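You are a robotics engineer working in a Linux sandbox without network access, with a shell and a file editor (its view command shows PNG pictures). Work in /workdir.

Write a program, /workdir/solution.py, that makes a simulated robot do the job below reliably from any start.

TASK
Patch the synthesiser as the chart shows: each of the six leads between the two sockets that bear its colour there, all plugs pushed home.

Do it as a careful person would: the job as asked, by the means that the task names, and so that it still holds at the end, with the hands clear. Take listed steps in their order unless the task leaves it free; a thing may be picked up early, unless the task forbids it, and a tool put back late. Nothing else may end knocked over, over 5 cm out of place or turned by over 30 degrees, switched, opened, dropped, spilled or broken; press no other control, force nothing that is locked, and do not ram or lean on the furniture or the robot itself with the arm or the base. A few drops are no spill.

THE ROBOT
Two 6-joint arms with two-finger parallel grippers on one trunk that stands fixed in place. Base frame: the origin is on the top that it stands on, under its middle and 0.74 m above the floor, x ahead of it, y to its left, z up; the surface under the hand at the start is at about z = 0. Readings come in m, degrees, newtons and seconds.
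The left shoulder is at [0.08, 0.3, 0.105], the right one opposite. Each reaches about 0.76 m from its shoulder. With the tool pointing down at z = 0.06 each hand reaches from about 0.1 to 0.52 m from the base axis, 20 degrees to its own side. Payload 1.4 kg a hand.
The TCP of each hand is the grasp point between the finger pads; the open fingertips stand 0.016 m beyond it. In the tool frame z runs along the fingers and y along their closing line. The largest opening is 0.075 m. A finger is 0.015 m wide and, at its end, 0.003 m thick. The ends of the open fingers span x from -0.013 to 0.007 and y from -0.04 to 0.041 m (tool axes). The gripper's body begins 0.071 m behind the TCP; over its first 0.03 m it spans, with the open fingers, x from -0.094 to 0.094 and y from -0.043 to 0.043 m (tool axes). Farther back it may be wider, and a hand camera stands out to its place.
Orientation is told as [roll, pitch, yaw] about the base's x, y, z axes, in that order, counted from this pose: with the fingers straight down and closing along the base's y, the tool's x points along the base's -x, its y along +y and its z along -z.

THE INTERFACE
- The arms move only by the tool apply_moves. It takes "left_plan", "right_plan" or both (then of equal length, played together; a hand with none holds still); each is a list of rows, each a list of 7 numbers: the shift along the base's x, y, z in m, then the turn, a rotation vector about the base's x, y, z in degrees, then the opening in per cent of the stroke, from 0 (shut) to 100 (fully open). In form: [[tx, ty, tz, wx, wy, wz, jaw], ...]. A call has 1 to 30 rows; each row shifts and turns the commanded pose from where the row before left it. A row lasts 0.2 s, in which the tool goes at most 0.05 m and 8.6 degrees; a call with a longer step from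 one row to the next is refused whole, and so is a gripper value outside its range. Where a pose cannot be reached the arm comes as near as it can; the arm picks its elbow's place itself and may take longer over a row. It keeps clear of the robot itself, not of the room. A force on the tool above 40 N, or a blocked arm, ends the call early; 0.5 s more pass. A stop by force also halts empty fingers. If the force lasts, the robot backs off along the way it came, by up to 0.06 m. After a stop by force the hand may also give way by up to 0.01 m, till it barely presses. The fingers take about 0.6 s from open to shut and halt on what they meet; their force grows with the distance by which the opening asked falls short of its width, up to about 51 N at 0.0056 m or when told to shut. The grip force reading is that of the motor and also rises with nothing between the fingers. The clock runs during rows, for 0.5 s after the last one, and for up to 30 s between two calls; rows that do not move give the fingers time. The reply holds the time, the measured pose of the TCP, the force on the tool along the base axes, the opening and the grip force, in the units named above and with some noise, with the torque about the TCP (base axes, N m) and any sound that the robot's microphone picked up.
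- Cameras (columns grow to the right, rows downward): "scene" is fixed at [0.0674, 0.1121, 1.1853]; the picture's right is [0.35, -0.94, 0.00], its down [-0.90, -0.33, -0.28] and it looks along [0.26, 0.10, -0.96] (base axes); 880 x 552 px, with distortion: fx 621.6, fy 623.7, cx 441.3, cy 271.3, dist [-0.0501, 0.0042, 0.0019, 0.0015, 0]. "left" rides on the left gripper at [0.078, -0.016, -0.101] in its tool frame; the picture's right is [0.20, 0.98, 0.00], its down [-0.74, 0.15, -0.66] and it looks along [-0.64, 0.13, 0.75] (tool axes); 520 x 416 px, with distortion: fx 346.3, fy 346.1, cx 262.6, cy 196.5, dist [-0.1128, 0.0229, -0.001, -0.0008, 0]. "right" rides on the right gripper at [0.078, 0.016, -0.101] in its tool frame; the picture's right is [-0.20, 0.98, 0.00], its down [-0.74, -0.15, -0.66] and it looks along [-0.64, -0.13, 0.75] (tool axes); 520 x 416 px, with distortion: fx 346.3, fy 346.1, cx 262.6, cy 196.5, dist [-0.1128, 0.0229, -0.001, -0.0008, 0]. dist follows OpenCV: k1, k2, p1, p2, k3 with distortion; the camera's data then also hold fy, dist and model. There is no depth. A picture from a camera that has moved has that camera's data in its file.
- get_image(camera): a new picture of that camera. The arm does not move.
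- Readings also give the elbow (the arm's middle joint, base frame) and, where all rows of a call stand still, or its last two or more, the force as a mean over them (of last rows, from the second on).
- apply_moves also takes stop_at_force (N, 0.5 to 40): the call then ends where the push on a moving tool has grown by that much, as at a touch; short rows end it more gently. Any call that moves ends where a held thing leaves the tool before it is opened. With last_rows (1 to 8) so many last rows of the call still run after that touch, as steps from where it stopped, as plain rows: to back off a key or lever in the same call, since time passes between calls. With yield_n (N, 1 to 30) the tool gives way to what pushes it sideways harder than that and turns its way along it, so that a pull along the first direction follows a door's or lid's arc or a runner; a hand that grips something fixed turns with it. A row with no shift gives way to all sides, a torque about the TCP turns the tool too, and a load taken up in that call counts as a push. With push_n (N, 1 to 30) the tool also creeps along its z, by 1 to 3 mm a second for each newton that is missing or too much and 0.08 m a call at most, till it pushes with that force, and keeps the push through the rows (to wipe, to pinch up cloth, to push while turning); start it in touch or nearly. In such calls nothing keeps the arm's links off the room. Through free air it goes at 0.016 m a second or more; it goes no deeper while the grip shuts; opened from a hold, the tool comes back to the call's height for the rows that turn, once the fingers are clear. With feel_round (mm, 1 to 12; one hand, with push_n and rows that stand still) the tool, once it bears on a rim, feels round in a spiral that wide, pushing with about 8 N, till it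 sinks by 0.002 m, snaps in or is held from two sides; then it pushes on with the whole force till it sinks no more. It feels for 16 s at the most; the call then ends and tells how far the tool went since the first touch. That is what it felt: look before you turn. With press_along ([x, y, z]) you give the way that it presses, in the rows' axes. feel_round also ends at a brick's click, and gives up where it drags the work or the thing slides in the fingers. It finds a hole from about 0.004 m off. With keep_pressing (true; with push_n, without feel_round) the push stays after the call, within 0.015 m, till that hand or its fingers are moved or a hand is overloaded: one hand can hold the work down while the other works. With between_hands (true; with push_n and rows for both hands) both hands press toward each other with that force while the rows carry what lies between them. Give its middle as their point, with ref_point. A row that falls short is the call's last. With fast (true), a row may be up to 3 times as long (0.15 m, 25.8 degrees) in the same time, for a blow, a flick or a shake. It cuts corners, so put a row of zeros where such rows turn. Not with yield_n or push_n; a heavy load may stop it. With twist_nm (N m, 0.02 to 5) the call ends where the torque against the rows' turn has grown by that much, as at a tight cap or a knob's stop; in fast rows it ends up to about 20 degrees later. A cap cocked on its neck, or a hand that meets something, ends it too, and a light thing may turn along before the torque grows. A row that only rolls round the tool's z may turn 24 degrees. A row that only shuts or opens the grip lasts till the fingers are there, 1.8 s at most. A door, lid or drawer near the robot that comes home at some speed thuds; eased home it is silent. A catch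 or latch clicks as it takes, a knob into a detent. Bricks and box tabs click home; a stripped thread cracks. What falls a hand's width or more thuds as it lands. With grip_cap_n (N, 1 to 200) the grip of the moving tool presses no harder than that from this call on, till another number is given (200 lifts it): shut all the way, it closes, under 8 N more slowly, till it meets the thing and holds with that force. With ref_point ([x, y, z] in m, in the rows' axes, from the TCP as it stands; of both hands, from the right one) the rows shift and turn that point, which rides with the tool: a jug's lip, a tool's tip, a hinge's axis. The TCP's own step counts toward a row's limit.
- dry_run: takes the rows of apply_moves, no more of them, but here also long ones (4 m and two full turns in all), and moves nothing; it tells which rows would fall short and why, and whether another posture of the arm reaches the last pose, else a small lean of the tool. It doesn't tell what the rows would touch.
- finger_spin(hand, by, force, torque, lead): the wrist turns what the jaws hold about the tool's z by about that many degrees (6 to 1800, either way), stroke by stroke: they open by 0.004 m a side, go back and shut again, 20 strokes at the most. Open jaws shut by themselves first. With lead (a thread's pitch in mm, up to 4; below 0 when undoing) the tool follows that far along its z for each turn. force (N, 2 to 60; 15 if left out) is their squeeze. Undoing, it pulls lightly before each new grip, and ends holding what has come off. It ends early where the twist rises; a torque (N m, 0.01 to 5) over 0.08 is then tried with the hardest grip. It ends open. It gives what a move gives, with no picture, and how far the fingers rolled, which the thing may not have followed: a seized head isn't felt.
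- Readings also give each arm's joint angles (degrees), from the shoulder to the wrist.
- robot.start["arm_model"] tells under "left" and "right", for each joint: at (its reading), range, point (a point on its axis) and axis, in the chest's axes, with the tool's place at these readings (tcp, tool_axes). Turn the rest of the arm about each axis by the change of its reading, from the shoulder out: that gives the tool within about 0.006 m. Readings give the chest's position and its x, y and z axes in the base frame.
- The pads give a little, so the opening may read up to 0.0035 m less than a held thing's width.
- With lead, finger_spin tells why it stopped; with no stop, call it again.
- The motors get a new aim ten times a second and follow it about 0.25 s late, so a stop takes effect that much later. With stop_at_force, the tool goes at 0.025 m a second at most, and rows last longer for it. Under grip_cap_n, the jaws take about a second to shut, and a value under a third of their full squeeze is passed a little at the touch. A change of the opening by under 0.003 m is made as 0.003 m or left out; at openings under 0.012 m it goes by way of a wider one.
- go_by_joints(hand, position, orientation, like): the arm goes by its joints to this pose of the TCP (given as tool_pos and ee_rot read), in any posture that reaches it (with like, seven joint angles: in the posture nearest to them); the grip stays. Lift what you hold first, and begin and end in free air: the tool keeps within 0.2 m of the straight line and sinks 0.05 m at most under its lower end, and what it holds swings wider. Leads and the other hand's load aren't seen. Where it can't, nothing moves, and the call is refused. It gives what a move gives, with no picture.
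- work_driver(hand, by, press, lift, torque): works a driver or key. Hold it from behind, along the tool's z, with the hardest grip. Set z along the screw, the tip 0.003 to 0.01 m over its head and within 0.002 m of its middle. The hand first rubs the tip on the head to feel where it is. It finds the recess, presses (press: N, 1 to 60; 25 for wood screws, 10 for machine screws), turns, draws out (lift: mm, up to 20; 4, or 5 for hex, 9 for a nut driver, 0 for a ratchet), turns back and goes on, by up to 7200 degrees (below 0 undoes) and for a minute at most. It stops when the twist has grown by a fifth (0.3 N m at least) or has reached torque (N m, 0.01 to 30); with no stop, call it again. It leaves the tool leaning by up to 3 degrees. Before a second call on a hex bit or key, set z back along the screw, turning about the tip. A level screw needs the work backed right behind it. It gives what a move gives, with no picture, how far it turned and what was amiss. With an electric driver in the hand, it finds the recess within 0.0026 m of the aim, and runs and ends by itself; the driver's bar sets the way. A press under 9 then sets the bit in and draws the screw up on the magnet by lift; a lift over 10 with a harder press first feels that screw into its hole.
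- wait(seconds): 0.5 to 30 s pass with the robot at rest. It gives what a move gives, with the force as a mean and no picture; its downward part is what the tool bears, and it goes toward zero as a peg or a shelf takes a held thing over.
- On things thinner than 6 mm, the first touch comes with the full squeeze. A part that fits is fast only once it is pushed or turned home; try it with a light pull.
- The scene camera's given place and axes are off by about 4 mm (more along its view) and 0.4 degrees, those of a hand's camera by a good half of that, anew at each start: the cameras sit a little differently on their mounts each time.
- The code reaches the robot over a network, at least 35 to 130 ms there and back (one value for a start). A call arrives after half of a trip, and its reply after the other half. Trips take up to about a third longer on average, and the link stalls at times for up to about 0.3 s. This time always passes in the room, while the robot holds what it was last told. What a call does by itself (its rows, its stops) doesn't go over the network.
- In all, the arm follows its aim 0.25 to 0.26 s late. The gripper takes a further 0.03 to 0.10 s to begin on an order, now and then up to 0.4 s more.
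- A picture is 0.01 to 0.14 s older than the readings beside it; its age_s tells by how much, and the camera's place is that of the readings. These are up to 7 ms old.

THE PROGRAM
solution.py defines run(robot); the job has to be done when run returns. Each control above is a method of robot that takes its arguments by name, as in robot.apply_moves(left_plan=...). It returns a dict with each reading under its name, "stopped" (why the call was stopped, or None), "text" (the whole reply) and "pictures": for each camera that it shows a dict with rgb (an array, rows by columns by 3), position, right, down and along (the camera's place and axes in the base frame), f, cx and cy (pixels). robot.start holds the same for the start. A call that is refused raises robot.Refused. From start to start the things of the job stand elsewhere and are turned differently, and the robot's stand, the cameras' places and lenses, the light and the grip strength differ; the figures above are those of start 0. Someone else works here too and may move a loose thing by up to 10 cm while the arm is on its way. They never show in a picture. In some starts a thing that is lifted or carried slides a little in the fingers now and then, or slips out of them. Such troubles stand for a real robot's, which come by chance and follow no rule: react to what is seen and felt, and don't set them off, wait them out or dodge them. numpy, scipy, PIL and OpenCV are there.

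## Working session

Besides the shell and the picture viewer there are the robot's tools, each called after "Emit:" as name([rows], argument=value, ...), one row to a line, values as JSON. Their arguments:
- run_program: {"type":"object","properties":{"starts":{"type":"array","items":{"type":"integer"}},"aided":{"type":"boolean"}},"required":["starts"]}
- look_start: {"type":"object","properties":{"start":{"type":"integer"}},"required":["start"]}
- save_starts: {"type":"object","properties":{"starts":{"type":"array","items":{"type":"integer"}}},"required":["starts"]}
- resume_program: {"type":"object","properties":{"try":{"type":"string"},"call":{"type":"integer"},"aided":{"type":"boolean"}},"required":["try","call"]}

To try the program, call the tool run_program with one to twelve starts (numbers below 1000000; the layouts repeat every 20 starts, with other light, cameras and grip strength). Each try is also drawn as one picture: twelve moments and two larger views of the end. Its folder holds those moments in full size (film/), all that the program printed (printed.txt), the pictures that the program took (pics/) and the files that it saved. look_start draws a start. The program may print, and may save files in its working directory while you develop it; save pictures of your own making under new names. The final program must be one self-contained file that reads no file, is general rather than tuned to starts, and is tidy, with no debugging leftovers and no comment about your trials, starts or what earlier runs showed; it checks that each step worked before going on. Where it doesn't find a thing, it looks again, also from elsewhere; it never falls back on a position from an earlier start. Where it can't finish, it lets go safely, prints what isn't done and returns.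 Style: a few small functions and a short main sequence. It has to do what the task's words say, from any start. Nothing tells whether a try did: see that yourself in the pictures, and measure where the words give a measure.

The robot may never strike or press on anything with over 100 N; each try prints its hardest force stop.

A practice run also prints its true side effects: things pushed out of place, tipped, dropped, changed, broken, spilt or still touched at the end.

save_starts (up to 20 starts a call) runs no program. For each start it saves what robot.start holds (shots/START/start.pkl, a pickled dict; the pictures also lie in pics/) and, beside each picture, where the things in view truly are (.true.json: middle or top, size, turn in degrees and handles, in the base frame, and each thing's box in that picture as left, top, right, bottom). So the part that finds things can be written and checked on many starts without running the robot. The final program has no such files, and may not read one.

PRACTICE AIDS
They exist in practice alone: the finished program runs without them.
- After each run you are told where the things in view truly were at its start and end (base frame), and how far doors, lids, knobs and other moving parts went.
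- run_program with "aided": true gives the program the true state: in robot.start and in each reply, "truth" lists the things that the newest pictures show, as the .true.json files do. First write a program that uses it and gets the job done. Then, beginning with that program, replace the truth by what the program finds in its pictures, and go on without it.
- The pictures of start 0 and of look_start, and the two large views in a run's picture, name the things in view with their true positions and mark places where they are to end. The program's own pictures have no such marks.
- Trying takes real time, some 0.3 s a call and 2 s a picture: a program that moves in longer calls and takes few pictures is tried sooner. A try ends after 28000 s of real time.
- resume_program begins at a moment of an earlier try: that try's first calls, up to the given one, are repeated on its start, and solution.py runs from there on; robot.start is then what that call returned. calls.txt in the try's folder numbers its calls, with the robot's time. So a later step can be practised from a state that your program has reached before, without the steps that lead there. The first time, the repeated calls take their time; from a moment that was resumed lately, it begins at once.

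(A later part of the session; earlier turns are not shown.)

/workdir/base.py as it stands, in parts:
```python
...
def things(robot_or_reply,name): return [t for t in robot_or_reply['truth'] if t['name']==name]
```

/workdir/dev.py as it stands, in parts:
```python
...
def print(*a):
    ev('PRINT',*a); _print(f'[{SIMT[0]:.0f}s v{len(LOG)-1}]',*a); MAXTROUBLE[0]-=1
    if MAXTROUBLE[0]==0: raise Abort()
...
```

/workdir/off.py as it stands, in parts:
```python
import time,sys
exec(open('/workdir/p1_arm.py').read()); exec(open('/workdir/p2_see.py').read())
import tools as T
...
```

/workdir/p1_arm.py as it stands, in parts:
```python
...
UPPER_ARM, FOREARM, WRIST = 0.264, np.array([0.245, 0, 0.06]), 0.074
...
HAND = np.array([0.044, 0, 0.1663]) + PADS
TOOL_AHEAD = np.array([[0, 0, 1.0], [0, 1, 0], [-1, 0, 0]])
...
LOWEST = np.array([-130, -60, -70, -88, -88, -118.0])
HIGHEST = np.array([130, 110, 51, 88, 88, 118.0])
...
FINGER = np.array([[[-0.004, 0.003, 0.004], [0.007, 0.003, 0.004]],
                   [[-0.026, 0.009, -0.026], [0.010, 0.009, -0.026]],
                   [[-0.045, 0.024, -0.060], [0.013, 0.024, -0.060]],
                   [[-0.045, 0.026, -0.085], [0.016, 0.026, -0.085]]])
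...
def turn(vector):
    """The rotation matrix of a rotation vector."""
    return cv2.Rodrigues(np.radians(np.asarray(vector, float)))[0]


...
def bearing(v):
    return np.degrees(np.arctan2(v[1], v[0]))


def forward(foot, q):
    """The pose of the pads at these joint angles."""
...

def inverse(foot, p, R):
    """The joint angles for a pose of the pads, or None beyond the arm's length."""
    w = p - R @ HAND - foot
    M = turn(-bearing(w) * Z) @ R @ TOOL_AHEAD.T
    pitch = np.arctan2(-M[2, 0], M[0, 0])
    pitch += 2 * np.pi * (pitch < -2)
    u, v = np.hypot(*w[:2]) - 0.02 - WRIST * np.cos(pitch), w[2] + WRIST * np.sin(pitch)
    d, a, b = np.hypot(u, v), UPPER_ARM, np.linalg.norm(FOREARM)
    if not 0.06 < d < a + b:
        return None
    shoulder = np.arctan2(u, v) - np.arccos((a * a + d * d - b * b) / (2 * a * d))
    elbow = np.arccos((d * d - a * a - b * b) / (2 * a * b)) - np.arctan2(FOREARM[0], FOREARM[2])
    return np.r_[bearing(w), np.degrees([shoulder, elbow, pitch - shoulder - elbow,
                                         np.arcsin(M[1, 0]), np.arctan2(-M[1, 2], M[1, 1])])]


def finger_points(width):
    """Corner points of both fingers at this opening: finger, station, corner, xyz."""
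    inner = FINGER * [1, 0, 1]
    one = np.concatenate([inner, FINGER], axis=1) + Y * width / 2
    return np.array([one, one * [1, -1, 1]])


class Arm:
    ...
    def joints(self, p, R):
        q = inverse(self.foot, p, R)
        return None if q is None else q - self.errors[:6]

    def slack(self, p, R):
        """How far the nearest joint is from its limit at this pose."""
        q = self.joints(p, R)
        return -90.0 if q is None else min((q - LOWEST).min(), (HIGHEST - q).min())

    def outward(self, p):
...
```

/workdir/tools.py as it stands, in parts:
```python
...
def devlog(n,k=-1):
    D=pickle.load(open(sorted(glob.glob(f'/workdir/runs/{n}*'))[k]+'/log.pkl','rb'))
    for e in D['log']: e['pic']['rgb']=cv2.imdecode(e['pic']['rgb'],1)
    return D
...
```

```bash
cd /workdir && cat p4_job.py
```

```text
# Where the cameras go to see the grid and the chart, from the grid's middle, and the wrist's roll there.
GRID_VIEWS = {"left": [((-0.06, 0.05, 0.33), 100), ((-0.05, 0.1, 0.22), 100), ((-0.1, -0.02, 0.22), 50),
                       ((-0.13, 0.03, 0.2), None), ((-0.1, 0.08, 0.22), -50), ((-0.04, -0.08, 0.22), -100),
                       ((-0.05, 0.04, 0.26), -100), ((-0.1, 0, 0.35), -100), ((-0.1, 0, 0.3), 60)],
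              "right": [((-0.05, -0.17, 0.3), 100), ((-0.1, -0.16, 0.22), 50), ((0, -0.22, 0.2), None),
                        ((-0.02, -0.17, 0.22), -50), ((-0.08, -0.16, 0.27), -100), ((-0.12, -0.1, 0.3), 100),
                        ((-0.05, -0.12, 0.3), -100)]}
CHART_VIEWS = [((-0.14, 0.02, 0.27), None), ((-0.16, 0.05, 0.33), None), ((-0.12, 0.1, 0.3), 60), ((-0.12, -0.06, 0.3), -60)]


def snapped(text):
    return "snap" in text


class Patcher:
    """Both arms at work on the synthesiser."""

    def __init__(self, robot):
        self.left, self.right = self.arms = Arm(robot, "left"), Arm(robot, "right")
        self.synth = Synth(np.array([0.33, 0.19, PANEL_Z]))
        self.last_seen = {}              # colour: where its loose end is thought to be

    def rest(self, arm):
        side = np.sign(arm.foot[1])
        p = np.array([0.22, 0.45 * side, 0.22])
        if distance(arm.true_pose()[0], p) > 0.05:
            arm.travel(p, turn(Z * 45 * side) @ turn(-Y * 30) @ TOOL_DOWN)

    def use(self, arm):
        self.rest(self.right if arm is self.left else self.left)

    def look_at(self, arm, target, eye, roll=None):
        self.use(arm)
        things, arm.opening = fixtures(self.synth), STROKE
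        for lift in np.arange(0, 0.2, 0.03):
            p, R = arm.view_pose(eye + Z * lift, target, roll)
            if p[2] > self.synth.ground(p) + 0.07 and clearance(self.synth, things, p, R, STROKE) > 0.025:
                break
        arm.travel(p, R)
        return arm.look()

    def survey(self, arm, wanted):
        """Calibrate this arm on the socket grid."""
        synth = self.synth
        for eye, roll in GRID_VIEWS[arm.name] * 2:
            view = self.look_at(arm, synth.origin - Y * 0.03 * (arm is self.right), synth.origin + eye, roll)
            sighting = sight_grid(view, synth.origin, not synth.sightings)
            if sighting:
                if not synth.sightings:
                    synth.origin = np.r_[(view.place - sighting[0])[:2], PANEL_Z]
                synth.sightings.append((view, sighting))
                synth.calibrate(self.arms)
                wanted -= 1
                if not wanted:
                    return
        raise Trouble(f"the {arm.name} camera did not find the sockets")

    def chart(self):
        synth, tints = self.synth, {}
        for eye, roll in CHART_VIEWS * 2:
            view = self.look_at(self.left, synth.point(CHART_FOOT + CHART_UP * 0.205), synth.origin + eye, roll)
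            tints.update(chart_tints(view, synth))
            leads = pair_up(tints)
            if leads:
                synth.colours = list(leads)
                return leads
        raise Trouble("the chart could not be read")

    def find(self, colour):
        """A view from above and the loose plugs of this colour in it."""
        synth = self.synth
        spots = [np.array([0.43, -0.2, 0]), np.array([0.43, -0.42, 0])]
        spots += [synth.point(np.array([x, y, -PANEL_Z])) for x, y in
                  ((-0.05, 0.27), (-0.08, -0.25), (-0.1, 0), (0.05, 0), (0.08, -0.25), (0.08, 0.27))]
        spots += [np.array([0.25, -0.3, 0]), np.array([0.58, -0.3, 0])]
        hint = self.last_seen.get(colour)
        if hint is not None:
            spots = [hint] + sorted(spots, key=lambda spot: distance(spot, hint))
        for way, spot in itertools.product((1, -1), spots):
            arm = self.left if distance(spot[:2], self.left.foot[:2]) < 0.5 and spot[1] > -0.15 else self.right
            roll = 100 * way * np.sign(arm.joints(*arm.true_pose())[5])
            view = self.look_at(arm, spot, spot * [1, 1, 0] + Z * 0.35, roll)
            self.remember(view)
            plugs = loose_plugs(view, colour, synth)
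            if plugs:
                return view, plugs
        raise Trouble("no loose plug of this lead was found")

    def remember(self, view):
        """Note where the leads lie that are still to be plugged."""
        for colour in set(self.synth.colours) - set(self.synth.plugged.values()) - set(self.last_seen):
            plugs = loose_plugs(view, colour, self.synth)
            if plugs:
                self.last_seen[colour] = np.mean([plug.middle for plug in plugs], axis=0)

    def measure(self, first, colour, plug):
        """The plug's pose, with its height and slope, from a second view at a slant."""
        arm, synth = first.arm, self.synth

        def worth(side):
            eye = arm.camera_pose(*arm.view_pose(plug.middle + side * 0.17 + Z * 0.21, plug.middle))[0]
            ray = unit(eye - plug.middle)
            line = plug.middle + np.outer(np.arange(0.005, 0.1, 0.005), ray)
            hidden = (synth.ground(line - 0.01 * side) > line[:, 2] - 0.01).any() and plug.middle[2] < PANEL_Z
            return min(distance(ray, unit(first.place - plug.middle)), 0.6) - 0.4 * abs(ray @ plug.axis) - hidden

        side = max((turn(Z * swing) @ -arm.outward(plug.middle) for swing in (0, -45, 45, -90, 90)), key=worth)
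        second = self.look_at(arm, plug.middle, plug.middle + side * 0.17 + Z * 0.21)
        better, match = fit_loose_plug([first, second], colour, synth, plug)
        return better if match > 0.5 else plug

    def take(self, arm, colour, plug, angle, lean):
        """Grip a plug at this angle to the fingers and lift it."""
        self.use(arm)
        R = grip_axes(plug.axis, angle, lean)
        arm.opening = OPEN
        arm.travel(plug.middle - R[:, 2] * HOVER, R)
        plug, match = refit_close(arm.look(), colour, self.synth, plug)
        if match < 0.4:
            raise Trouble("the plug is not where it was seen")
        if arm.slack(plug.middle, grip_axes(plug.axis, angle, lean)) > 2:
            R = grip_axes(plug.axis, angle, lean)
        arm.go(plug.middle - R[:, 2] * 0.014, R)
        arm.go(plug.middle - Z * 0.004, R, 0.008)
        arm.grip(0)
        arm.lift(0.025)
        if not 0.009 < arm.width < 0.017:
            raise Trouble(f"the fingers closed to {arm.width} m, not on a plug")
        return angle

    def release(self, arm):
        arm.grip(OPEN - 0.004)
        p, R = arm.true_pose()
        arm.aim = arm.read
        arm.follow([arm.reachable(p + (Z - R[:, 2]) * rise / 2, R) for rise in (0.02, 0.04)], 0.02)

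    def fetch(self, colour, anchor):
        """Get a loose plug of this lead into the left hand, moving it nearer first if need be."""
        synth = self.synth
        for moves in range(4):
            view, plugs = self.find(colour)
            things = fixtures(synth)
            plugs.sort(key=lambda plug: (min(grips(self.left, synth, things, plug, WORK_ANGLES), default=(9,))[0],
                                         distance(plug.middle, self.left.foot)))
            plug = self.measure(view, colour, plugs[0])
            things = np.concatenate([things] + [other.parts()[0] for other in plugs[1:]])
            self.last_seen[colour] = plugs[-1].middle
            ways = grips(self.left, synth, things, plug, WORK_ANGLES)
            if ways and ways[0][0] < 3.5 + moves:
                return self.take(self.left, colour, plug, *ways[0][1:])
            cost, *plan = best_ferry(self.arms, synth, things, plug, anchor)
            if cost == np.inf and ways:
                return self.take(self.left, colour, plug, *ways[0][1:])
            if cost == np.inf:
                raise Trouble("neither hand can get at the plug")
            arm, angle, lean, (p, R) = plan
            self.take(arm, colour, plug, angle, lean)
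            arm.travel(p + Z * 0.02, R, 0.1)
            arm.go(p, R, 0.008)
            self.release(arm)
            self.last_seen[colour] = p
        raise Trouble("the plug does not stay where it is laid")

    def pivot(self, angle, anchor):
        """Turn the plug in the loosened left fingers by pressing its pin on a wall."""
        arm = self.left
        path, normal = best_pivot(arm, self.synth, angle, anchor)
        arm.travel(*path[0])
        arm.go(*path[0])
        arm.grip(0, 1)
        arm.follow(path[1:], 0.004)
        arm.grip(0)
        arm.shift(normal * 0.04)

    def inspect(self, colour, held, anchor):
        """The plug's pose in the left fingers; its bright pin shows against the dark front wall."""
        arm, synth = self.left, self.synth
        for pose in showing_poses(arm, synth, held, anchor)[:3]:
            arm.travel(*pose)
            view = arm.look()
            held, match = held_plug(view, colour, synth, held)
            if match < 0.4:
                raise Trouble("the plug is not in the fingers")
            angle = pin_angle(view, held)
            if angle is not None:
                return held_plug(view, colour, synth, in_fingers(angle, held.middle))[0]
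        return held

    def stand_up(self, colour, angle, anchor):
        """Turn the plug in the left fingers till it is nearly in line with them."""
        held = in_fingers(angle)
        for again in range(3):
            if again or not 0 < angle < 35:
                self.pivot(held.angle(), anchor)
                held = in_fingers(26, (-0.008, 0, 0.008)) if held.angle() > UPRIGHT else in_fingers(0, (0.007, 0, 0))
            held = self.inspect(colour, held, anchor)
            if -12 < held.angle() < 37 + 3 * again:
                return held
        raise Trouble("the plug does not turn in the fingers")

    def sight_tip(self, colour, held, on_panel=False):
        """The plug in the left fingers and the place of its pin's tip, by the panel's lettering."""
        view = self.left.look()
        self.synth.locate(view)
        held, match = held_plug(view, colour, self.synth, held, on_panel)
        if match < 0.4:
            raise Trouble("the plug is not in the fingers")
        return held, held.carried(*view.tool()).tip

    def steer(self, colour, held, target):
        """Bring the pin just over `target`, correcting the way by sight."""
        for _ in range(3):
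            held, tip = self.sight_tip(colour, held)
            self.left.shift(target + Z * 0.004 - tip)
            if distance(tip[:2], target[:2]) < 0.001:
                break
        return held

    def tip_height(self, held):
        return held.carried(*self.left.true_pose()).tip[2]

    def press(self, held, force, tilts, done=snapped):
        """Push the pin down with this force, at one tilt after another, till `done`."""
        arm, load = self.left, force / STIFFNESS
        p, R = arm.true_pose(arm.aim)
        spot = (p + R @ held.tip)[:2]
        for tilt in tilts:
            tilted = R @ turn(Y * tilt)
            pose = np.r_[spot, self.tip_height(held) - load] - tilted @ held.tip, tilted
            if arm.slack(*pose) > 0:
                if done(arm.follow([pose], 0.004)):
                    return True
                load = np.clip(load + 0.5 * (force - arm.force[2]) / STIFFNESS, -0.02, 0.04)
        return False

    def push_home(self, colour, held, socket):
        """Touch the panel to learn where the pin's tip is, set it in the socket and push till it snaps."""
        arm, synth = self.left, self.synth
        target, R = synth.socket(socket), push_axes(arm, synth, held, socket)
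        beside = target + R[:, 1] * 0.011
        arm.travel(beside + Z * 0.015 - R @ held.tip, R)
        arm.go(beside - Z * 0.012 - R @ held.tip, R, 0.005)
        caught = False
        for offset in (0.0005, 0.0005, -0.0015, 0.002, -0.003, 0.0035):
            if not caught:
                held = self.sight_tip(colour, held, on_panel=True)[0]
                level = self.tip_height(held)
            aim = target + unit(R[:, 0] * [1, 1, 0]) * offset
            arm.lift(0.014)
            arm.go(aim + Z * 0.005 - R @ held.tip, R)
            held = self.steer(colour, held, aim)
            if self.press(held, TOUCH, [0]):
                return
            caught = self.tip_height(held) < level - 0.002
            if caught and self.press(held, PUSH, ROCKING):
                return
            if caught and not self.press(held, PULL, ROCKING, lambda _: self.tip_height(held) > level + 0.003):
                arm.lift(0)
                self.release(arm)
                raise Trouble("the plug sticks half way")
        raise Trouble("the pin did not go into the socket")

    def set_down(self):
        """Let go of whatever a hand holds, just above the board."""
        for arm in self.arms:
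            if arm.opening == 0 and arm.width > 0.003 and arm.true_pose()[0][2] > 0.05:
                p, R = arm.true_pose()
                arm.lift(0.02)
                spot = min((self.synth.point(np.array([-0.11, y, BOARD_Z - PANEL_Z + 0.03])) for y in (-0.2, -0.1, 0, 0.1, 0.2)),
                           key=lambda spot: distance(spot, p) + max(0, 0.3 - distance(spot, arm.foot)) * 3)
                arm.travel(*arm.reachable(spot, frame(-Z, -arm.outward(spot))))
            if arm.opening == 0:
                self.release(arm)

    def plug_in(self, colour, socket):
        synth, arm = self.synth, self.left
        anchor = next((synth.socket(other) for other, c in synth.plugged.items() if c == colour), None)
        for _ in range(5):
            try:
                held = self.stand_up(colour, self.fetch(colour, anchor), anchor)
                self.push_home(colour, held, socket)
                synth.plugged[socket] = colour
                arm.lift(-0.002)
                self.release(arm)
                way = self.last_seen[colour] - synth.socket(socket)
                self.last_seen[colour] -= way * [1, 1, 0] * max(0, 1 - 0.2 / np.linalg.norm(way))
                return True
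            except Trouble as trouble:
                print(f"Socket {socket}: {trouble}.")
                self.set_down()
        return False


def run(robot):
    job = Patcher(robot)
    job.survey(job.left, 7)
    job.synth.learn_panel(job.arms[:1])
    leads = job.chart()
    job.survey(job.right, 5)
    job.synth.learn_panel(job.arms)
    for colour, sockets in sorted(leads.items(), key=lambda lead: np.sum(lead[1], axis=0)[0]):
        job.find(colour)
        for socket in sorted(sockets, key=lambda socket: distance(job.synth.socket(socket), job.last_seen[colour])):
            job.plug_in(colour, socket)
    for arm in job.arms:
        job.rest(arm)
```

```bash
cd /workdir && ls runs | tail -8 && ls runs/030_start3 runs/030_start3/film && python3 sum.py 030
```

```text
027_start3
028_start3
029_start18
029_start3
030_start10
030_start18
030_start3
030_start7
runs/030_start3:
calls.txt
ev.txt
film
film.png
log.pkl
pics
printed.txt
solution.py
state.pkl

runs/030_start3/film:
00_0s.png
01_32s.png
02_55s.png
03_90s.png
04_116s.png
05_147s.png
06_173s.png
07_218s.png
08_274s.png
09_343s.png
10_414s.png
11_507s.png
## 030_start10
## 030_start18
c20 orange (5, 0): v11[233 -51 18] h-180 d-0 m0.88 La65l12w109 P a26 |(-8,11)...0.4 |(-8,11)...-6.5 push4 => True 120/146
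c67 orange (4, 2): F3.7 v23[281 12 12] h-170 d-0 m0.72 Ra135l0w108 v26[208 -49 22] h-90 d-2 m0.77 La-50l0w108 P aNone aNone aNone |(7,-9)...-0.3 |(7,-10)..-0.0 |(7,-10)..-0.1 |(7,-10).-0.1 |(7,-10)...0.0 |(7,-10)...-0.1 
    !! c159 v49 the pin did not go into the socket.
    F0.9 v52[211 109 20] h-82 d-6 m0.89 La-90l0w111 v55[238 -52 20] h-57 d-1 m0.81 La-50l0w108 P a5 |(4,0)..-4.4 push4 => True 365/435
c215 green (2, 2): v62[228 411 16] h-180 d-3 m0.93 La65l0w109 P a22 |(-8,7)T5...-0.1 |(-8,8)T5.-0.4 |(-9,8)T4.-5.2 push6 => True 447/556
c267 green (4, 1): v74[277 377 26] h142 d31 m0.93 La70l12w111 P a50 P a50 P a48 
    !! c302 v77 the plug does not turn in the fingers.
    Finf 
    !! c317 v82 neither hand can get at the plug.
    Finf 
    !! c321 v84 neither hand can get at the plug.
## 030_start3
c19 orange (5, 0): v13[200 -66 13] h179 d16 m0.90 La65l0w109 P a30 |(-10,12)...0.4 |(-9,11)...1.0 |(-9,11)..2.6 |(-10,13)..-3.1 push4 => True 148/176
c89 orange (4, 2): v31[214 -93 16] h-168 d-0 m0.84 La75l0w109 P a33 |(-9,12)..0.5 |(-9,11)...1.7 |(-10,12)...1.0 |(-10,12)...0.7 |(-9,12)...0.8 |(-9,12)...-3.1 push4 => True 260/344
c176 green (2, 2): v58[199 362 15] h179 d-1 m0.94 La60l0w109 P a34 |(-10,10)T7...1.4 |(-10,10)T6...0.7 |(-10,10)T6...0.7 |(-10,10)T6...-4.4 push4 => True 360/500
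c244 green (4, 1): v78[211 352 20] h142 d17 m0.93 La65l0w109 P a42 P a44 P a41 |(-15,14)T6. 
    !! c285 v83 the plug is not in the fingers.
    Finf 
    !! c300 v88 neither hand can get at the plug.
    Finf 
    !! c304 v90 neither hand can get at the plug.
    Finf 
    !! c308 v92 neither hand can get at the plug.
## 030_start7
c18 orange (5, 0): v12[235 -147 12] h-178 d6 m0.91 La70l12w11 P 
    !! c40 v12 the left hand cannot reach [0.306 -0.084 0.061].
    F3.0 v15[275 -85 18] h142 d-5 m0.92 Ra75l0w109 F3.1 v18[245 -84 31] h-160 d30 m0.92 Ra75l-12w11 v21[239 -150 18] h-46 d-2 m0.79 La-45l0w109 P aNone aNone a-5 
    !! c104 v24 the socket is out of reach with the plug held so.
    v27[252 -57 12] h-97 d0 m0.46 La-50l12w108 P 
    !! c128 v28 the plug is not in the fingers.
    Finf 
    !! c137 v30 neither hand can get at the plug.
```

View /workdir/start0/pics/000_scene.png

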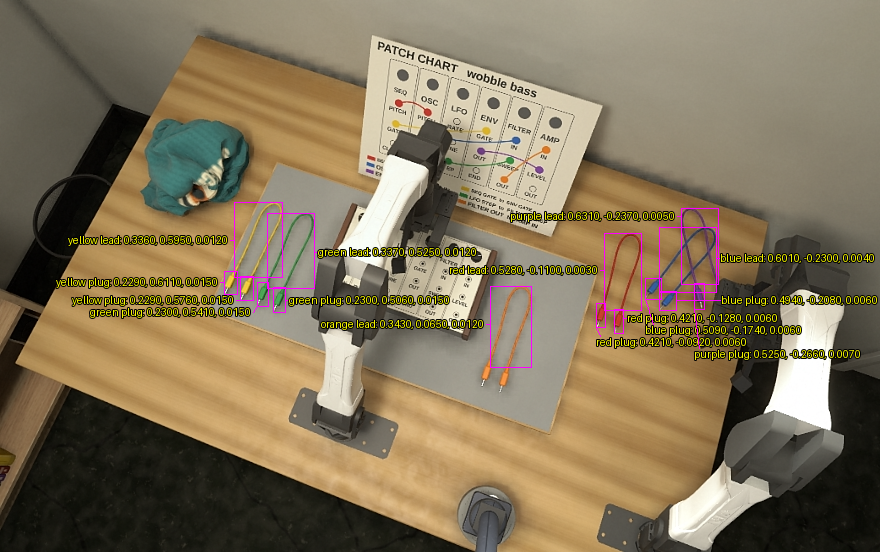

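```bash
cd /workdir
cat > h1.py <<'E'
from off import *
exec(open('p3_plan.py').read())
from scipy.spatial.transform import Rotation as Rot
def inv_b(foot,p,R):
    w=p-R@HAND-foot; b=np.arctan2(w[...,1],w[...,0]); c,s=np.cos(b),np.sin(b)
    M=R@TOOL_AHEAD.T
    m0=c[...,None]*M[...,0,:]+s[...,None]*M[...,1,:]; m1=-s[...,None]*M[...,0,:]+c[...,None]*M[...,1,:]
    pitch=np.arctan2(-M[...,2,0],m0[...,0]); pitch=pitch+2*np.pi*(pitch<-2)
    u=np.hypot(w[...,0],w[...,1])-0.02-WRIST*np.cos(pitch); v=w[...,2]+WRIST*np.sin(pitch)
    d,a,bb=np.hypot(u,v),UPPER_ARM,np.linalg.norm(FOREARM)
    with np.errstate(invalid='ignore'):
        sh=np.arctan2(u,v)-np.arccos((a*a+d*d-bb*bb)/(2*a*d)); el=np.arccos((d*d-a*a-bb*bb)/(2*a*bb))-np.arctan2(FOREARM[0],FOREARM[2])
    return np.degrees(np.stack([b,sh,el,pitch-sh-el,np.arcsin(np.clip(m1[...,0],-1,1)),np.arctan2(-m1[...,2],m1[...,1])],-1))
def slack_b(foot,p,R):
    q=inv_b(foot,p,R); return np.nan_to_num(np.minimum(q-LOWEST,HIGHEST-q).min(-1),nan=-90),q
D=T.devlog('022'); FL=D['log'][0]['foot']; FR=FL*[1,-1,1]; print(FL)
PA=Rot.random(20000,random_state=0).as_matrix()   # plug axes: z pin, y flat
ax=PA[:,:,2]
def tool(PA,alpha,roll=0): return PA@turn(Z*roll)@turn(-Y*alpha)
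if __name__=='__main__':
  for P in ([.36,0.0,.2],[.34,.1,.2],[.34,.2,.2],[.3,.3,.2]):
    P=np.array(P); print('P',P)
    for a0 in (65,90,-50,-90):
        sL=np.minimum.reduce([slack_b(FL,P+0*ax,tool(PA,a))[0] for a in (a0,(a0+16)/2,16)])
        out=[]
        for rel in (180,150,-150,120,-120,90,-90):
            # right -z lies on the side opposite the left's for rel=180
            roll=rel+(180 if a0>0 else 0)
            RR=tool(PA,-125,roll)
            sR=np.minimum(slack_b(FR,P+0.022*ax,RR)[0],slack_b(FR,P+0.022*ax-0.05*RR[:,:,2],RR)[0])
            low=np.minimum.reduce([(P-R_@HAND)[:,2] for R_ in (RR,tool(PA,a0),tool(PA,16))])
            s=np.minimum(sL,sR); s[low<0.17]=-90; k=s.argmax()
            out.append(f"{rel}:{(s>5).sum()}/{s[k]:.0f} h{bearing(ax[k]):.0f}d{-np.degrees(np.arcsin(ax[k,2])):.0f}")
        print(' ',a0,' | '.join(out))
E
python3 h1.py
```

```text
[0.0601 0.3001 0.1049]
P [0.36 0.   0.2 ]
  65 180:0/-4 h-32d21 | 150:0/-0 h-34d19 | -150:0/-11 h-100d34 | 120:0/-12 h-31d8 | -120:0/-4 h-84d42 | 90:0/-9 h-112d-10 | -90:3/10 h-80d41
  90 180:0/-29 h-32d-4 | 150:0/-18 h-26d-7 | -150:0/-15 h-115d21 | 120:0/-24 h-32d-4 | -120:0/-7 h-99d27 | 90:0/-16 h-107d-10 | -90:3/7 h-85d25
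  -50 180:0/-2 h-53d15 | 150:4/9 h-56d37 | -150:0/-28 h-107d10 | 120:8/14 h-50d32 | -120:0/-24 h-71d19 | 90:0/3 h-44d24 | -90:0/-2 h-88d12
  -90 180:0/-41 h-28d-3 | 150:0/-10 h-21d2 | -150:0/-37 h-109d9 | 120:0/-10 h-20d-4 | -120:0/-26 h-87d4 | 90:0/-22 h-20d-4 | -90:0/-2 h-78d14
P [0.34 0.1  0.2 ]
  65 180:0/-15 h-24d23 | 150:0/-2 h-24d31 | -150:0/-15 h-128d20 | 120:0/-15 h-104d-4 | -120:0/-0 h-119d19 | 90:0/-3 h-90d-9 | -90:0/2 h-77d27
  90 180:0/-30 h-25d-3 | 150:0/-24 h-23d0 | -150:0/-15 h-128d20 | 120:0/-18 h-90d-9 | -120:0/-0 h-119d19 | 90:0/-9 h-90d-9 | -90:0/-6 h-74d34
  -50 180:0/-10 h-31d30 | 150:0/5 h-33d36 | -150:0/-29 h-97d16 | 120:3/9 h-44d39 | -120:0/-22 h-86d9 | 90:0/3 h-34d36 | -90:0/-5 h-51d29
  -90 180:0/-27 h-17d-3 | 150:0/-21 h-18d10 | -150:0/-29 h-97d16 | 120:0/-19 h-13d17 | -120:0/-22 h-86d9 | 90:0/-25 h-15d11 | -90:0/-9 h-68d26
P [0.34 0.2  0.2 ]
  65 180:0/-24 h-110d24 | 150:0/-19 h-68d-10 | -150:0/-12 h-111d23 | 120:0/-11 h-79d-4 | -120:0/-14 h-119d31 | 90:1/7 h-75d-8 | -90:0/-5 h-59d38
  90 180:0/-34 h-7d-5 | 150:0/-27 h-7d4 | -150:0/-14 h-113d23 | 120:0/-15 h-78d-9 | -120:0/-14 h-119d31 | 90:0/2 h-85d-6 | -90:0/-6 h-64d37
  -50 180:0/-8 h-22d24 | 150:0/4 h-24d35 | -150:0/-39 h-90d21 | 120:0/-3 h-28d33 | -120:0/-32 h-83d15 | 90:0/-1 h-23d34 | -90:0/-26 h-74d22
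  -90 180:0/-35 h-11d-1 | 150:0/-24 h-9d10 | -150:0/-42 h-97d16 | 120:0/-24 h-2d11 | -120:0/-30 h-83d15 | 90:0/-21 h-63d12 | -90:0/-27 h-75d14
P [0.3 0.3 0.2]
  65 180:0/-33 h-12d-0 | 150:0/-16 h-31d-10 | -150:0/-32 h-111d23 | 120:0/-5 h-46d-9 | -120:0/-25 h-57d42 | 90:1/7 h-52d5 | -90:0/-15 h-99d33
  90 180:0/-41 h-14d-9 | 150:0/-27 h-31d-10 | -150:0/-32 h-111d23 | 120:0/-12 h-46d-9 | -120:0/-26 h-114d29 | 90:0/-1 h-53d-5 | -90:0/-15 h-99d33
  -50 180:0/-28 h-20d38 | 150:0/-12 h-13d21 | -150:0/-39 h-118d41 | 120:0/-15 h-10d21 | -120:0/-35 h-73d27 | 90:0/-7 h-43d19 | -90:0/-33 h-74d22
  -90 180:0/-46 h-11d-1 | 150:0/-32 h-6d5 | -150:0/-42 h-102d34 | 120:0/-30 h-10d7 | -120:0/-45 h-107d39 | 90:0/-23 h-42d15 | -90:0/-35 h-64d23
```

```bash
cd /workdir && cat > h2.py <<'E'
from h1 import *
PA=Rot.random(40000,random_state=0).as_matrix(); ax=PA[:,:,2]
for P in ([.36,0.0,.2],[.34,.15,.2],[.3,.3,.2]):
    P=np.array(P); print('P',P)
    for a0 in (16,65,90,-50,-90):
      RL=tool(PA,a0)
      sL=np.minimum(slack_b(FL,P+0*ax,RL)[0],slack_b(FL,P-0.03*RL[:,:,2],RL)[0])
      for aR in (-125,135,180):
        out=[]
        for rel in (180,135,90,45,0,-45,-90,-135):
            roll=rel+(180 if a0*aR<0 else 0)
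            RR=tool(PA,aR,roll)
            sR=np.minimum(slack_b(FR,P+0.022*ax,RR)[0],slack_b(FR,P+0.022*ax-0.04*RR[:,:,2],RR)[0])
            low=np.minimum.reduce([(P-R_@HAND)[:,2] for R_ in (RR,RL)])
            s=np.minimum(sL,sR); s[low<0.17]=-90; k=s.argmax()
            out.append(f"{(s>8).sum():4d}/{s[k]:3.0f}")
        print(f' {a0:4d} {aR:4d}',' | '.join(out))
E
python3 h2.py
```

```text
[0.0601 0.3001 0.1049]
P [0.36 0.   0.2 ]
   16 -125   23/ 16 |   31/ 16 |    0/  5 |    0/ -1 |    0/  5 |   42/ 16 |   22/ 17 |   20/ 16
   16  135   78/ 19 |   46/ 19 |    0/  5 |    6/ 14 |   62/ 21 |  192/ 32 |  206/ 30 |  127/ 23
   16  180    0/  4 |    0/  1 |    0/ -0 |    0/ -0 |    0/  2 |    0/  4 |    0/  5 |    0/  6
   65 -125    0/  3 |    0/  3 |   10/ 17 |    0/  7 |    0/  2 |    3/ 10 |    1/ 12 |    6/ 12
   65  135    0/  3 |    0/ -6 |   10/ 17 |  102/ 29 |  228/ 36 |  398/ 37 |  355/ 38 |  132/ 25
   65  180    0/  3 |    0/ -5 |    0/  7 |   64/ 22 |   86/ 25 |   97/ 27 |   83/ 23 |   55/ 19
   90 -125   17/ 14 |    9/ 14 |   39/ 20 |    8/ 13 |   10/ 13 |   43/ 19 |   45/ 18 |  100/ 23
   90  135    0/  1 |    0/-13 |   37/ 19 |  104/ 23 |  236/ 34 |  385/ 40 |  490/ 41 |  226/ 30
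   90  180    0/  3 |    0/ -0 |   54/ 19 |  206/ 33 |  235/ 35 |  241/ 35 |  215/ 35 |  141/ 23
  -50 -125    7/ 11 |  144/ 25 |  334/ 40 |  431/ 40 |  270/ 37 |  109/ 29 |    1/ 14 |    0/ -0
  -50  135    0/  4 |    8/ 12 |   87/ 23 |  304/ 35 |  376/ 40 |  297/ 35 |  103/ 26 |   27/ 16
  -50  180   36/ 20 |    1/ 10 |    0/  6 |   94/ 28 |  163/ 31 |  180/ 31 |  184/ 31 |  162/ 29
  -90 -125  112/ 24 |  272/ 32 |  495/ 45 |  482/ 40 |  279/ 37 |   47/ 18 |    0/  7 |   46/ 23
  -90  135   23/ 18 |    3/  9 |   33/ 18 |  278/ 38 |  488/ 38 |  411/ 40 |  285/ 36 |  163/ 30
  -90  180  208/ 32 |   76/ 22 |   20/ 13 |  204/ 33 |  356/ 39 |  440/ 42 |  436/ 42 |  400/ 39
P [0.34 0.15 0.2 ]
   16 -125    1/  9 |    1/ 13 |    0/  3 |    1/  8 |    0/  3 |    6/ 14 |    1/ 10 |    0/  7
   16  135   81/ 22 |    8/ 12 |    0/  3 |   18/ 15 |  122/ 22 |  205/ 27 |  181/ 27 |  121/ 26
   16  180    0/  8 |    0/  0 |    4/ 10 |    5/ 11 |   14/ 12 |   17/ 15 |   24/ 15 |    9/ 14
   65 -125    6/ 12 |    2/ 10 |   26/ 18 |   67/ 16 |    0/  5 |    0/ -1 |    0/  2 |   19/ 15
   65  135    0/  8 |    0/ -1 |    2/  8 |  167/ 26 |  310/ 29 |  425/ 30 |  297/ 29 |  133/ 23
   65  180    0/  5 |    0/ -6 |    1/  9 |  100/ 22 |  134/ 23 |  142/ 23 |  138/ 23 |  112/ 22
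   90 -125   56/ 19 |   26/ 16 |   85/ 22 |   56/ 18 |    3/ 12 |   35/ 17 |    0/  7 |  113/ 23
   90  135    0/  5 |    0/-11 |    1/  8 |  174/ 26 |  306/ 29 |  427/ 31 |  412/ 29 |  196/ 26
   90  180    7/ 13 |    0/-13 |    1/  8 |  237/ 27 |  256/ 27 |  253/ 27 |  239/ 25 |  209/ 25
  -50 -125    0/  6 |  137/ 28 |  328/ 32 |  404/ 32 |  157/ 31 |   31/ 21 |    0/ -0 |    0/  0
  -50  135    0/  4 |   32/ 18 |  132/ 20 |  354/ 31 |  374/ 32 |  249/ 29 |   67/ 22 |    0/  8
  -50  180    5/ 14 |    0/  2 |    8/ 10 |  115/ 26 |  144/ 26 |  143/ 26 |  150/ 26 |  119/ 25
  -90 -125   96/ 23 |  207/ 28 |  453/ 33 |  432/ 33 |  164/ 31 |   11/ 13 |    0/  3 |   43/ 21
  -90  135    5/ 12 |    0/  4 |    0/  7 |  337/ 31 |  445/ 31 |  284/ 27 |  193/ 26 |   94/ 26
  -90  180  104/ 26 |   21/ 18 |    0/  7 |  213/ 28 |  309/ 31 |  345/ 31 |  341/ 31 |  324/ 31
P [0.3 0.3 0.2]
   16 -125    0/ -5 |    0/-12 |    0/  2 |    0/  8 |    0/  7 |    0/  3 |    0/  0 |    0/ -2
   16  135    2/  9 |    0/-10 |    0/  5 |   13/ 13 |   81/ 17 |   94/ 19 |   75/ 20 |   31/ 15
   16  180    0/ -6 |    0/ -9 |    0/ -5 |    0/  3 |    0/  5 |    0/  5 |    0/  4 |    0/  3
   65 -125    0/  1 |    0/  6 |   19/ 12 |   89/ 17 |    0/  8 |    0/ -5 |    0/ -2 |    1/ 10
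   65  135    0/ -3 |    0/ -4 |    1/  8 |  125/ 19 |  294/ 23 |  290/ 23 |  157/ 23 |   36/ 17
   65  180    0/  8 |    0/ -9 |    0/  7 |   70/ 15 |   91/ 16 |   88/ 17 |   81/ 17 |   53/ 15
   90 -125    8/ 12 |   20/ 12 |   58/ 15 |  144/ 19 |    0/  3 |    5/ 10 |    0/  5 |   31/ 17
   90  135    0/  5 |    0/-10 |    0/  3 |  212/ 22 |  275/ 23 |  409/ 24 |  260/ 24 |   78/ 20
   90  180    1/  8 |    0/-13 |    0/  6 |  162/ 20 |  188/ 20 |  177/ 20 |  168/ 20 |  134/ 20
  -50 -125    0/-24 |   20/ 17 |  101/ 23 |  155/ 22 |   18/ 17 |    0/  2 |    0/-11 |    0/-24
  -50  135    0/-12 |    3/ 11 |   61/ 19 |  214/ 22 |  187/ 22 |   77/ 18 |   10/ 13 |    0/ -6
  -50  180    0/  3 |    0/ -9 |    2/ 12 |   32/ 18 |   32/ 18 |   33/ 18 |   30/ 18 |   15/ 15
  -90 -125    9/ 13 |   72/ 21 |  208/ 23 |  253/ 23 |   27/ 17 |    0/  4 |    0/  4 |    3/  9
  -90  135    0/ -1 |    0/-11 |    0/  6 |  242/ 22 |  166/ 20 |   78/ 17 |   54/ 17 |    8/ 14
  -90  180    7/ 12 |    0/ -1 |    0/  5 |  135/ 21 |  163/ 22 |  157/ 22 |  144/ 22 |  121/ 22
```

```bash
cd /workdir && cat > h3.py <<'E'
from h1 import *
def gap(things,opening):
    x,y,z=things.T
    back, front, thickness = (np.interp(-z, -FINGER[:, 0, 2], a) for a in (*FINGER[:, :, 0].T, FINGER[:, 0, 1]))
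    solids = ([back - x, x - front, abs(y) - opening / 2 - thickness, z - 0.004, -0.085 - z],
              [-0.094 - x, x - 0.02, abs(y) - 0.043, z + 0.068, -0.2 - z],
              [-x, x - 0.1, abs(y) - 0.04, z + 0.1, -0.15 - z])
    return min(np.max(sides, axis=0).min() for sides in solids)
def cloud():
    g=np.mgrid[-.1:.11:.006,-.05:.051:.006,-.2:-.025:.006].reshape(3,-1).T
    return np.array([p for p in g if -0.004<gap(p[None],0.024)<=0])
C=cloud(); print(len(C))
def handgap(a0,aR,roll):
    I=np.eye(3); RL=tool(I,a0); RR=tool(I,aR,roll); pR=0.022*Z
    return min(gap((C@RL.T-pR)@RR,0.02),gap((C@RR.T+pR)@RL,0.024))
PA=Rot.random(30000,random_state=0).as_matrix(); ax=PA[:,:,2]
Ps=np.array([[.36,0.0,.2],[.34,.15,.2],[.3,.3,.2]])
for a0 in (16,65,90,-50,-90):
    RL=tool(PA,a0)
    sL=[np.minimum(slack_b(FL,P+0*ax,RL)[0],slack_b(FL,P-0.03*RL[:,:,2],RL)[0]) for P in Ps]
    for aR in (-90,-105,120,135):
        out=[]
        for rel in (180,90,0,-90):
            roll=rel+(180 if a0*aR<0 else 0); g=handgap(a0,aR,roll)
            RR=tool(PA,aR,roll); t=''
            for P,sl in zip(Ps,sL):
                sR=np.minimum(slack_b(FR,P+0.022*ax,RR)[0],slack_b(FR,P+0.022*ax-0.04*RR[:,:,2],RR)[0])
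                low=np.minimum.reduce([(P-R_@HAND)[:,2] for R_ in (RR,RL)])
                s=np.minimum(sl,sR); s[low<0.17]=-90; t+=f"{s.max():4.0f}"
            out.append(f"g{g*1000:4.0f}:"+(t if g>0 else ' '*12))
        print(f' {a0:4d} {aR:4d}',' | '.join(out))
E
python3 h3.py
```

```text
[0.0601 0.3001 0.1049]
1927
   16  -90 g  17:  26  23   6 | g  11:  14  17   5 | g  -5:             | g  11:  30  20   5
   16 -105 g  24:  22  18   5 | g  13:   3   7   5 | g  21:   6  10   7 | g  12:  23  15   3
   16  120 g  24:  25  26  16 | g  18:   4  11   5 | g  25:  26  24  18 | g  19:  34  29  23
   16  135 g  29:  19  22   9 | g  19:   2   3   5 | g  26:  20  20  17 | g  19:  30  26  20
   65  -90 g  23:   5   0 -21 | g  10:  12  13   8 | g -41:             | g  10:  18  11  -7
   65 -105 g  27:   2   7 -18 | g  12:  13  14   9 | g -19:             | g  12:  14   9  -5
   65  120 g  31:   7   6 -21 | g  15:  17  10   6 | g -41:             | g  16:  39  30  23
   65  135 g  29:   3   8  -3 | g  16:  17   8   8 | g -14:             | g  16:  38  29  23
   90  -90 g  22:   5   9  -8 | g   7:  11  16   9 | g -41:             | g   6:  18   7   5
   90 -105 g  22:   3  16   5 | g  10:  16  19  12 | g -41:             | g  10:  15   8   5
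   90  120 g  24:   1   5  -3 | g  11:  18   7   2 | g -41:             | g  10:  37  30  24
   90  135 g  24:   1   5   5 | g  13:  19   8   3 | g -41:             | g  13:  38  29  23
  -50  -90 g  24:   2   6   3 | g  11:  43  32  24 | g -41:             | g  11:  15  15 -13
  -50 -105 g  27:   4   8  -4 | g  12:  39  31  24 | g -41:             | g  13:  15   9 -13
  -50  120 g  31:   2  12   3 | g  17:  26  23  21 | g -35:             | g  17:  20  19  11
  -50  135 g  35:   4   4 -12 | g  19:  23  19  19 | g -17:             | g  19:  26  22  13
  -90  -90 g  22:  12   8 -15 | g   7:  42  32  24 | g -25:             | g   6:  10   3  -3
  -90 -105 g  21:  16  15  -1 | g   8:  43  33  24 | g -41:             | g   6:  10   2   2
  -90  120 g  19:   9   1  -4 | g   8:  15   7   5 | g -32:             | g   9:  28  26  14
  -90  135 g  14:  16  12  -1 | g   9:  16   7   6 | g -41:             | g  10:  36  26  17
```

```bash
cd /workdir && mkdir -p old && cp p1_arm.py p2_see.py p3_plan.py p4_job.py dev.py old/ && python3 - <<'E'
s=open('p1_arm.py').read()
a=s.index('def inverse('); b=s.index('def finger_points')
s=s[:a]+'''def inverse(foot, p, R):
    """The joint angles for one or many poses of the pads; NaN beyond the arm's length."""
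    x, y, z = np.moveaxis(p - R @ HAND - foot, -1, 0)
    base, (mx, my, mz) = np.arctan2(y, x), (R @ TOOL_AHEAD.T).T.swapaxes(0, 1)
    ahead, aside = np.cos(base) * mx + np.sin(base) * my, np.cos(base) * my - np.sin(base) * mx
    pitch = np.arctan2(-mz[0], ahead[0])
    pitch = pitch + 2 * np.pi * (pitch < -2)
    u, v = np.hypot(x, y) - 0.02 - WRIST * np.cos(pitch), z + WRIST * np.sin(pitch)
    d, a, b = np.hypot(u, v), UPPER_ARM, np.linalg.norm(FOREARM)
    with np.errstate(invalid="ignore"):
        shoulder = np.arctan2(u, v) - np.arccos((a * a + d * d - b * b) / (2 * a * d))
        elbow = np.arccos((d * d - a * a - b * b) / (2 * a * b)) - np.arctan2(FOREARM[0], FOREARM[2])
        return np.degrees([base, shoulder, elbow, pitch - shoulder - elbow,
                           np.arcsin(aside[0]), np.arctan2(-aside[2], aside[1])]).T


'''+s[b:]
s=s.replace('''        q = inverse(self.foot, p, R)
        return None if q is None else q - self.errors[:6]
''','''        return inverse(self.foot, p, R) - self.errors[:6]
''').replace('''        return -90.0 if q is None else min((q - LOWEST).min(), (HIGHEST - q).min())
''','''        return np.nan_to_num(np.minimum(q - LOWEST, HIGHEST - q).min(-1), nan=-90)
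''')
open('p1_arm.py','w').write(s)
E
cat > h4.py <<'E'
from h1 import *
q=np.array([10,20,-10,40,30,50.]); print(inverse(FL,*forward(FL,q)))
print(np.nanmax(abs(inverse(FL,np.array([.3,.1,.2]),PA)-inv_b(FL,np.array([.3,.1,.2])+0*ax,PA))))
t=time.time(); [inverse(FL,*forward(FL,q)) for _ in range(1000)]; print(time.time()-t)
f=lambda v:f"h{bearing(v):.0f}d{-np.degrees(np.arcsin(v[2])):.0f}"
for P in ([.3,-.05,.17],[.25,.1,.17],[.34,.15,.2],[.27,.3,.17]):
  P=np.array(P); print(P)
  for a0,rel in ((65,-90),(90,-90),(-50,-90),(-50,90),(-90,-90),(16,-90),(16,0),(16,180)):
    RL=tool(PA,a0); RR=tool(PA,122,rel+180*(a0<0))
    s=np.minimum.reduce([slack_b(FL,P-b*RL[:,:,2],RL)[0] for b in (0,.04)]+[slack_b(FR,P+0.022*ax-b*RR[:,:,2],RR)[0] for b in (0,.04)])
    s[np.minimum((P-RL@HAND)[:,2],(P-RR@HAND)[:,2])<0.17]=-90
    k=s.argmax(); print(' ',a0,rel,f"s{s[k]:.0f} plug {f(ax[k])} Lz {f(RL[k,:,2])} Lx {f(RL[k,:,0])} Rz {f(RR[k,:,2])} Rx {f(RR[k,:,0])}",inverse(FL,P,RL[k]).round().astype(int),inverse(FR,P+.022*ax[k],RR[k]).round().astype(int))
E
python3 h4.py
```

```text
[0.0601 0.3001 0.1049]
[ 10.  20. -10.  40.  30.  50.]
0.0
0.3637213706970215
[ 0.3  -0.05  0.17]
  65 -90 s30 plug h-152d-9 Lz h-100d33 Lx h-172d-25 Rz h81d44 Rx h-174d15 [-33  13  12  34 -51 -68] [26 -9 21 47 36 24]
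  90 -90 s29 plug h-172d-13 Lz h-90d32 Lx h-172d-13 Rz h61d54 Rx h171d14 [-34   6  21  22 -45 -67] [ 35 -12  19  50  15  45]
  -50 -90 s23 plug h-124d13 Lz h-76d39 Lx h26d13 Rz h96d30 Rx h-149d36 [-55  -8  28  22 -16  86] [ 20  -2  20  49  57 -17]
  -50 90 s25 plug h-61d5 Lz h-109d26 Lx h154d14 Rz h84d43 Rx h-43d33 [-33  20   0  43 -61 -14] [ 31 -15  25  47  35 -84]
  -90 -90 s26 plug h-146d-9 Lz h-68d50 Lx h34d9 Rz h90d38 Rx h-171d11 [-59  -2  15  37  -5  82] [21 -4 20 49 47 18]
  16 -90 s26 plug h-113d24 Lz h-96d30 Lx h-177d-16 Rz h93d29 Rx h-135d51 [-33  10  18  24 -51 -64] [ 20  -7  25  43  56 -29]
  16 0 s19 plug h-120d10 Lz h-116d25 Lx h-145d-62 Rz h45d47 Rx h-112d41 [-31  24   5  52 -64 -87] [ 48 -19  27  39  -2 -15]
  16 180 s21 plug h-103d28 Lz h-99d13 Lx h133d70 Rz h93d27 Rx h-121d58 [-34   2  30  -5 -61   9] [ 20  -7  27  42  58 -39]
[0.25 0.1  0.17]
  65 -90 s20 plug h-134d9 Lz h-73d52 Lx h-148d-11 Rz h95d24 Rx h-162d26 [-20 -21  31  55 -29 -62] [46  0 29  5 44 36]
  90 -90 s21 plug h-132d6 Lz h-33d58 Lx h-132d6 Rz h100d23 Rx h-161d21 [-40 -28  30  56   4 -85] [44  3 27  6 50 38]
  -50 -90 s19 plug h-112d10 Lz h-75d49 Lx h47d24 Rz h119d20 Rx h-142d24 [-42 -30  32  52 -21  77] [41 19  6 34 67  7]
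  -50 90 s20 plug h-33d11 Lz h-78d42 Lx h174d18 Rz h102d28 Rx h-6d31 [-20 -20  31  49 -39 -18] [ 49  -2  27  16  45 -86]
  -90 -90 s21 plug h-125d-15 Lz h-62d59 Lx h55d15 Rz h116d31 Rx h-153d1 [-51 -24  26  58  -5  69] [43 19  0 45 55 30]
  16 -90 s16 plug h-110d30 Lz h-91d31 Lx h179d0 Rz h79d27 Rx h-120d61 [-12 -11  31  53 -57 -19] [56 -8 33  4 20 -2]
  16 0 s15 plug h-104d21 Lz h-92d33 Lx h-154d-36 Rz h39d24 Rx h-76d43 [ -9 -11  36  55 -56 -56] [ 81  -3  31   3 -37 -21]
  16 180 s13 plug h-102d32 Lz h-92d19 Lx h151d54 Rz h110d17 Rx h-134d54 [-11 -18  38  44 -69  31] [43  8 23  9 61 -4]
[0.34 0.15 0.2 ]
  65 -90 s29 plug h-128d34 Lz h-39d49 Lx h-147d15 Rz h89d13 Rx h-165d52 [-13 -18  21  49 -16 -47] [ 43  14  17 -14  45  23]
  90 -90 s28 plug h-130d8 Lz h-30d51 Lx h-130d8 Rz h98d27 Rx h-158d27 [-16 -21  23  49  -9 -66] [ 42  24 -10  27  48  26]
  -50 -90 s18 plug h-104d28 Lz h-44d49 Lx h47d1 Rz h112d18 Rx h-137d49 [-32 -27  29  48  -8  98] [ 39  33 -20  34  66  -7]
  -50 90 s22 plug h-45d-10 Lz h-68d35 Lx h157d45 Rz h76d26 Rx h-16d4 [ -6 -12  18  50 -47  17] [ 54   6  18   4  20 -95]
  -90 -90 s26 plug h-127d15 Lz h-16d53 Lx h53d-15 Rz h101d19 Rx h-157d31 [-46 -21  25  52  18  91] [40 24 -3 15 56 27]
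  16 -90 s28 plug h-78d43 Lz h-57d39 Lx h-160d15 Rz h97d15 Rx h-67d75 [ -5 -15  23  46 -38 -30] [ 43  16  11  -2  51 -24]
  16 0 s21 plug h-83d23 Lz h-71d36 Lx h-127d-38 Rz h64d25 Rx h-56d47 [  3  -9  27  52 -51 -74] [ 58   6  16   3   6 -39]
  16 180 s23 plug h-71d43 Lz h-74d27 Lx h85d61 Rz h99d14 Rx h-48d73 [ -5 -17  25  48 -57  61] [ 42  17  10  -2  54 -30]
[0.27 0.3  0.17]
  65 -90 s17 plug h-133d51 Lz h-17d50 Lx h-151d31 Rz h88d-4 Rx h170d61 [ 22 -37  34  60 -24  -7] [ 62  37  11 -53  25  31]
  90 -90 s18 plug h-145d29 Lz h-9d53 Lx h-145d29 Rz h86d3 Rx h178d37 [ 16 -38  33  60 -15 -17] [ 62  34   8 -39  23  51]
  -50 -90 s8 plug h-100d54 Lz h6d62 Lx h57d-18 Rz h124d-8 Rx h-160d60 [-23 -42  37  70  13 107] [ 54  62 -26 -58  69  50]
  -50 90 s17 plug h-11d1 Lz h-18d50 Lx h174d39 Rz h111d5 Rx h21d4 [ 13 -38  33  60 -19  16] [ 59  39   1 -33  52 -92]
  -90 -90 s11 plug h-117d14 Lz h-3d58 Lx h63d-14 Rz h114d15 Rx h-148d27 [-19 -47  40  66   9 103] [ 56  49 -33  11  55  39]
  16 -90 s16 plug h-37d60 Lz h-13d51 Lx h-140d26 Rz h123d-4 Rx h52d78 [ 21 -37  34  60 -21 -18] [ 55  53 -16 -48  68  -1]
  16 0 s12 plug h-36d48 Lz h-11d53 Lx h-96d-4 Rz h94d-8 Rx h15d52 [ 31 -41  39  63 -24 -61] [ 63  40  13 -62  31 -32]
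  16 180 s9 plug h-15d54 Lz h-33d43 Lx h97d35 Rz h122d-7 Rx h45d61 [ 18 -46  39  62 -35  79] [ 55  53 -12 -59  66 -12]
```

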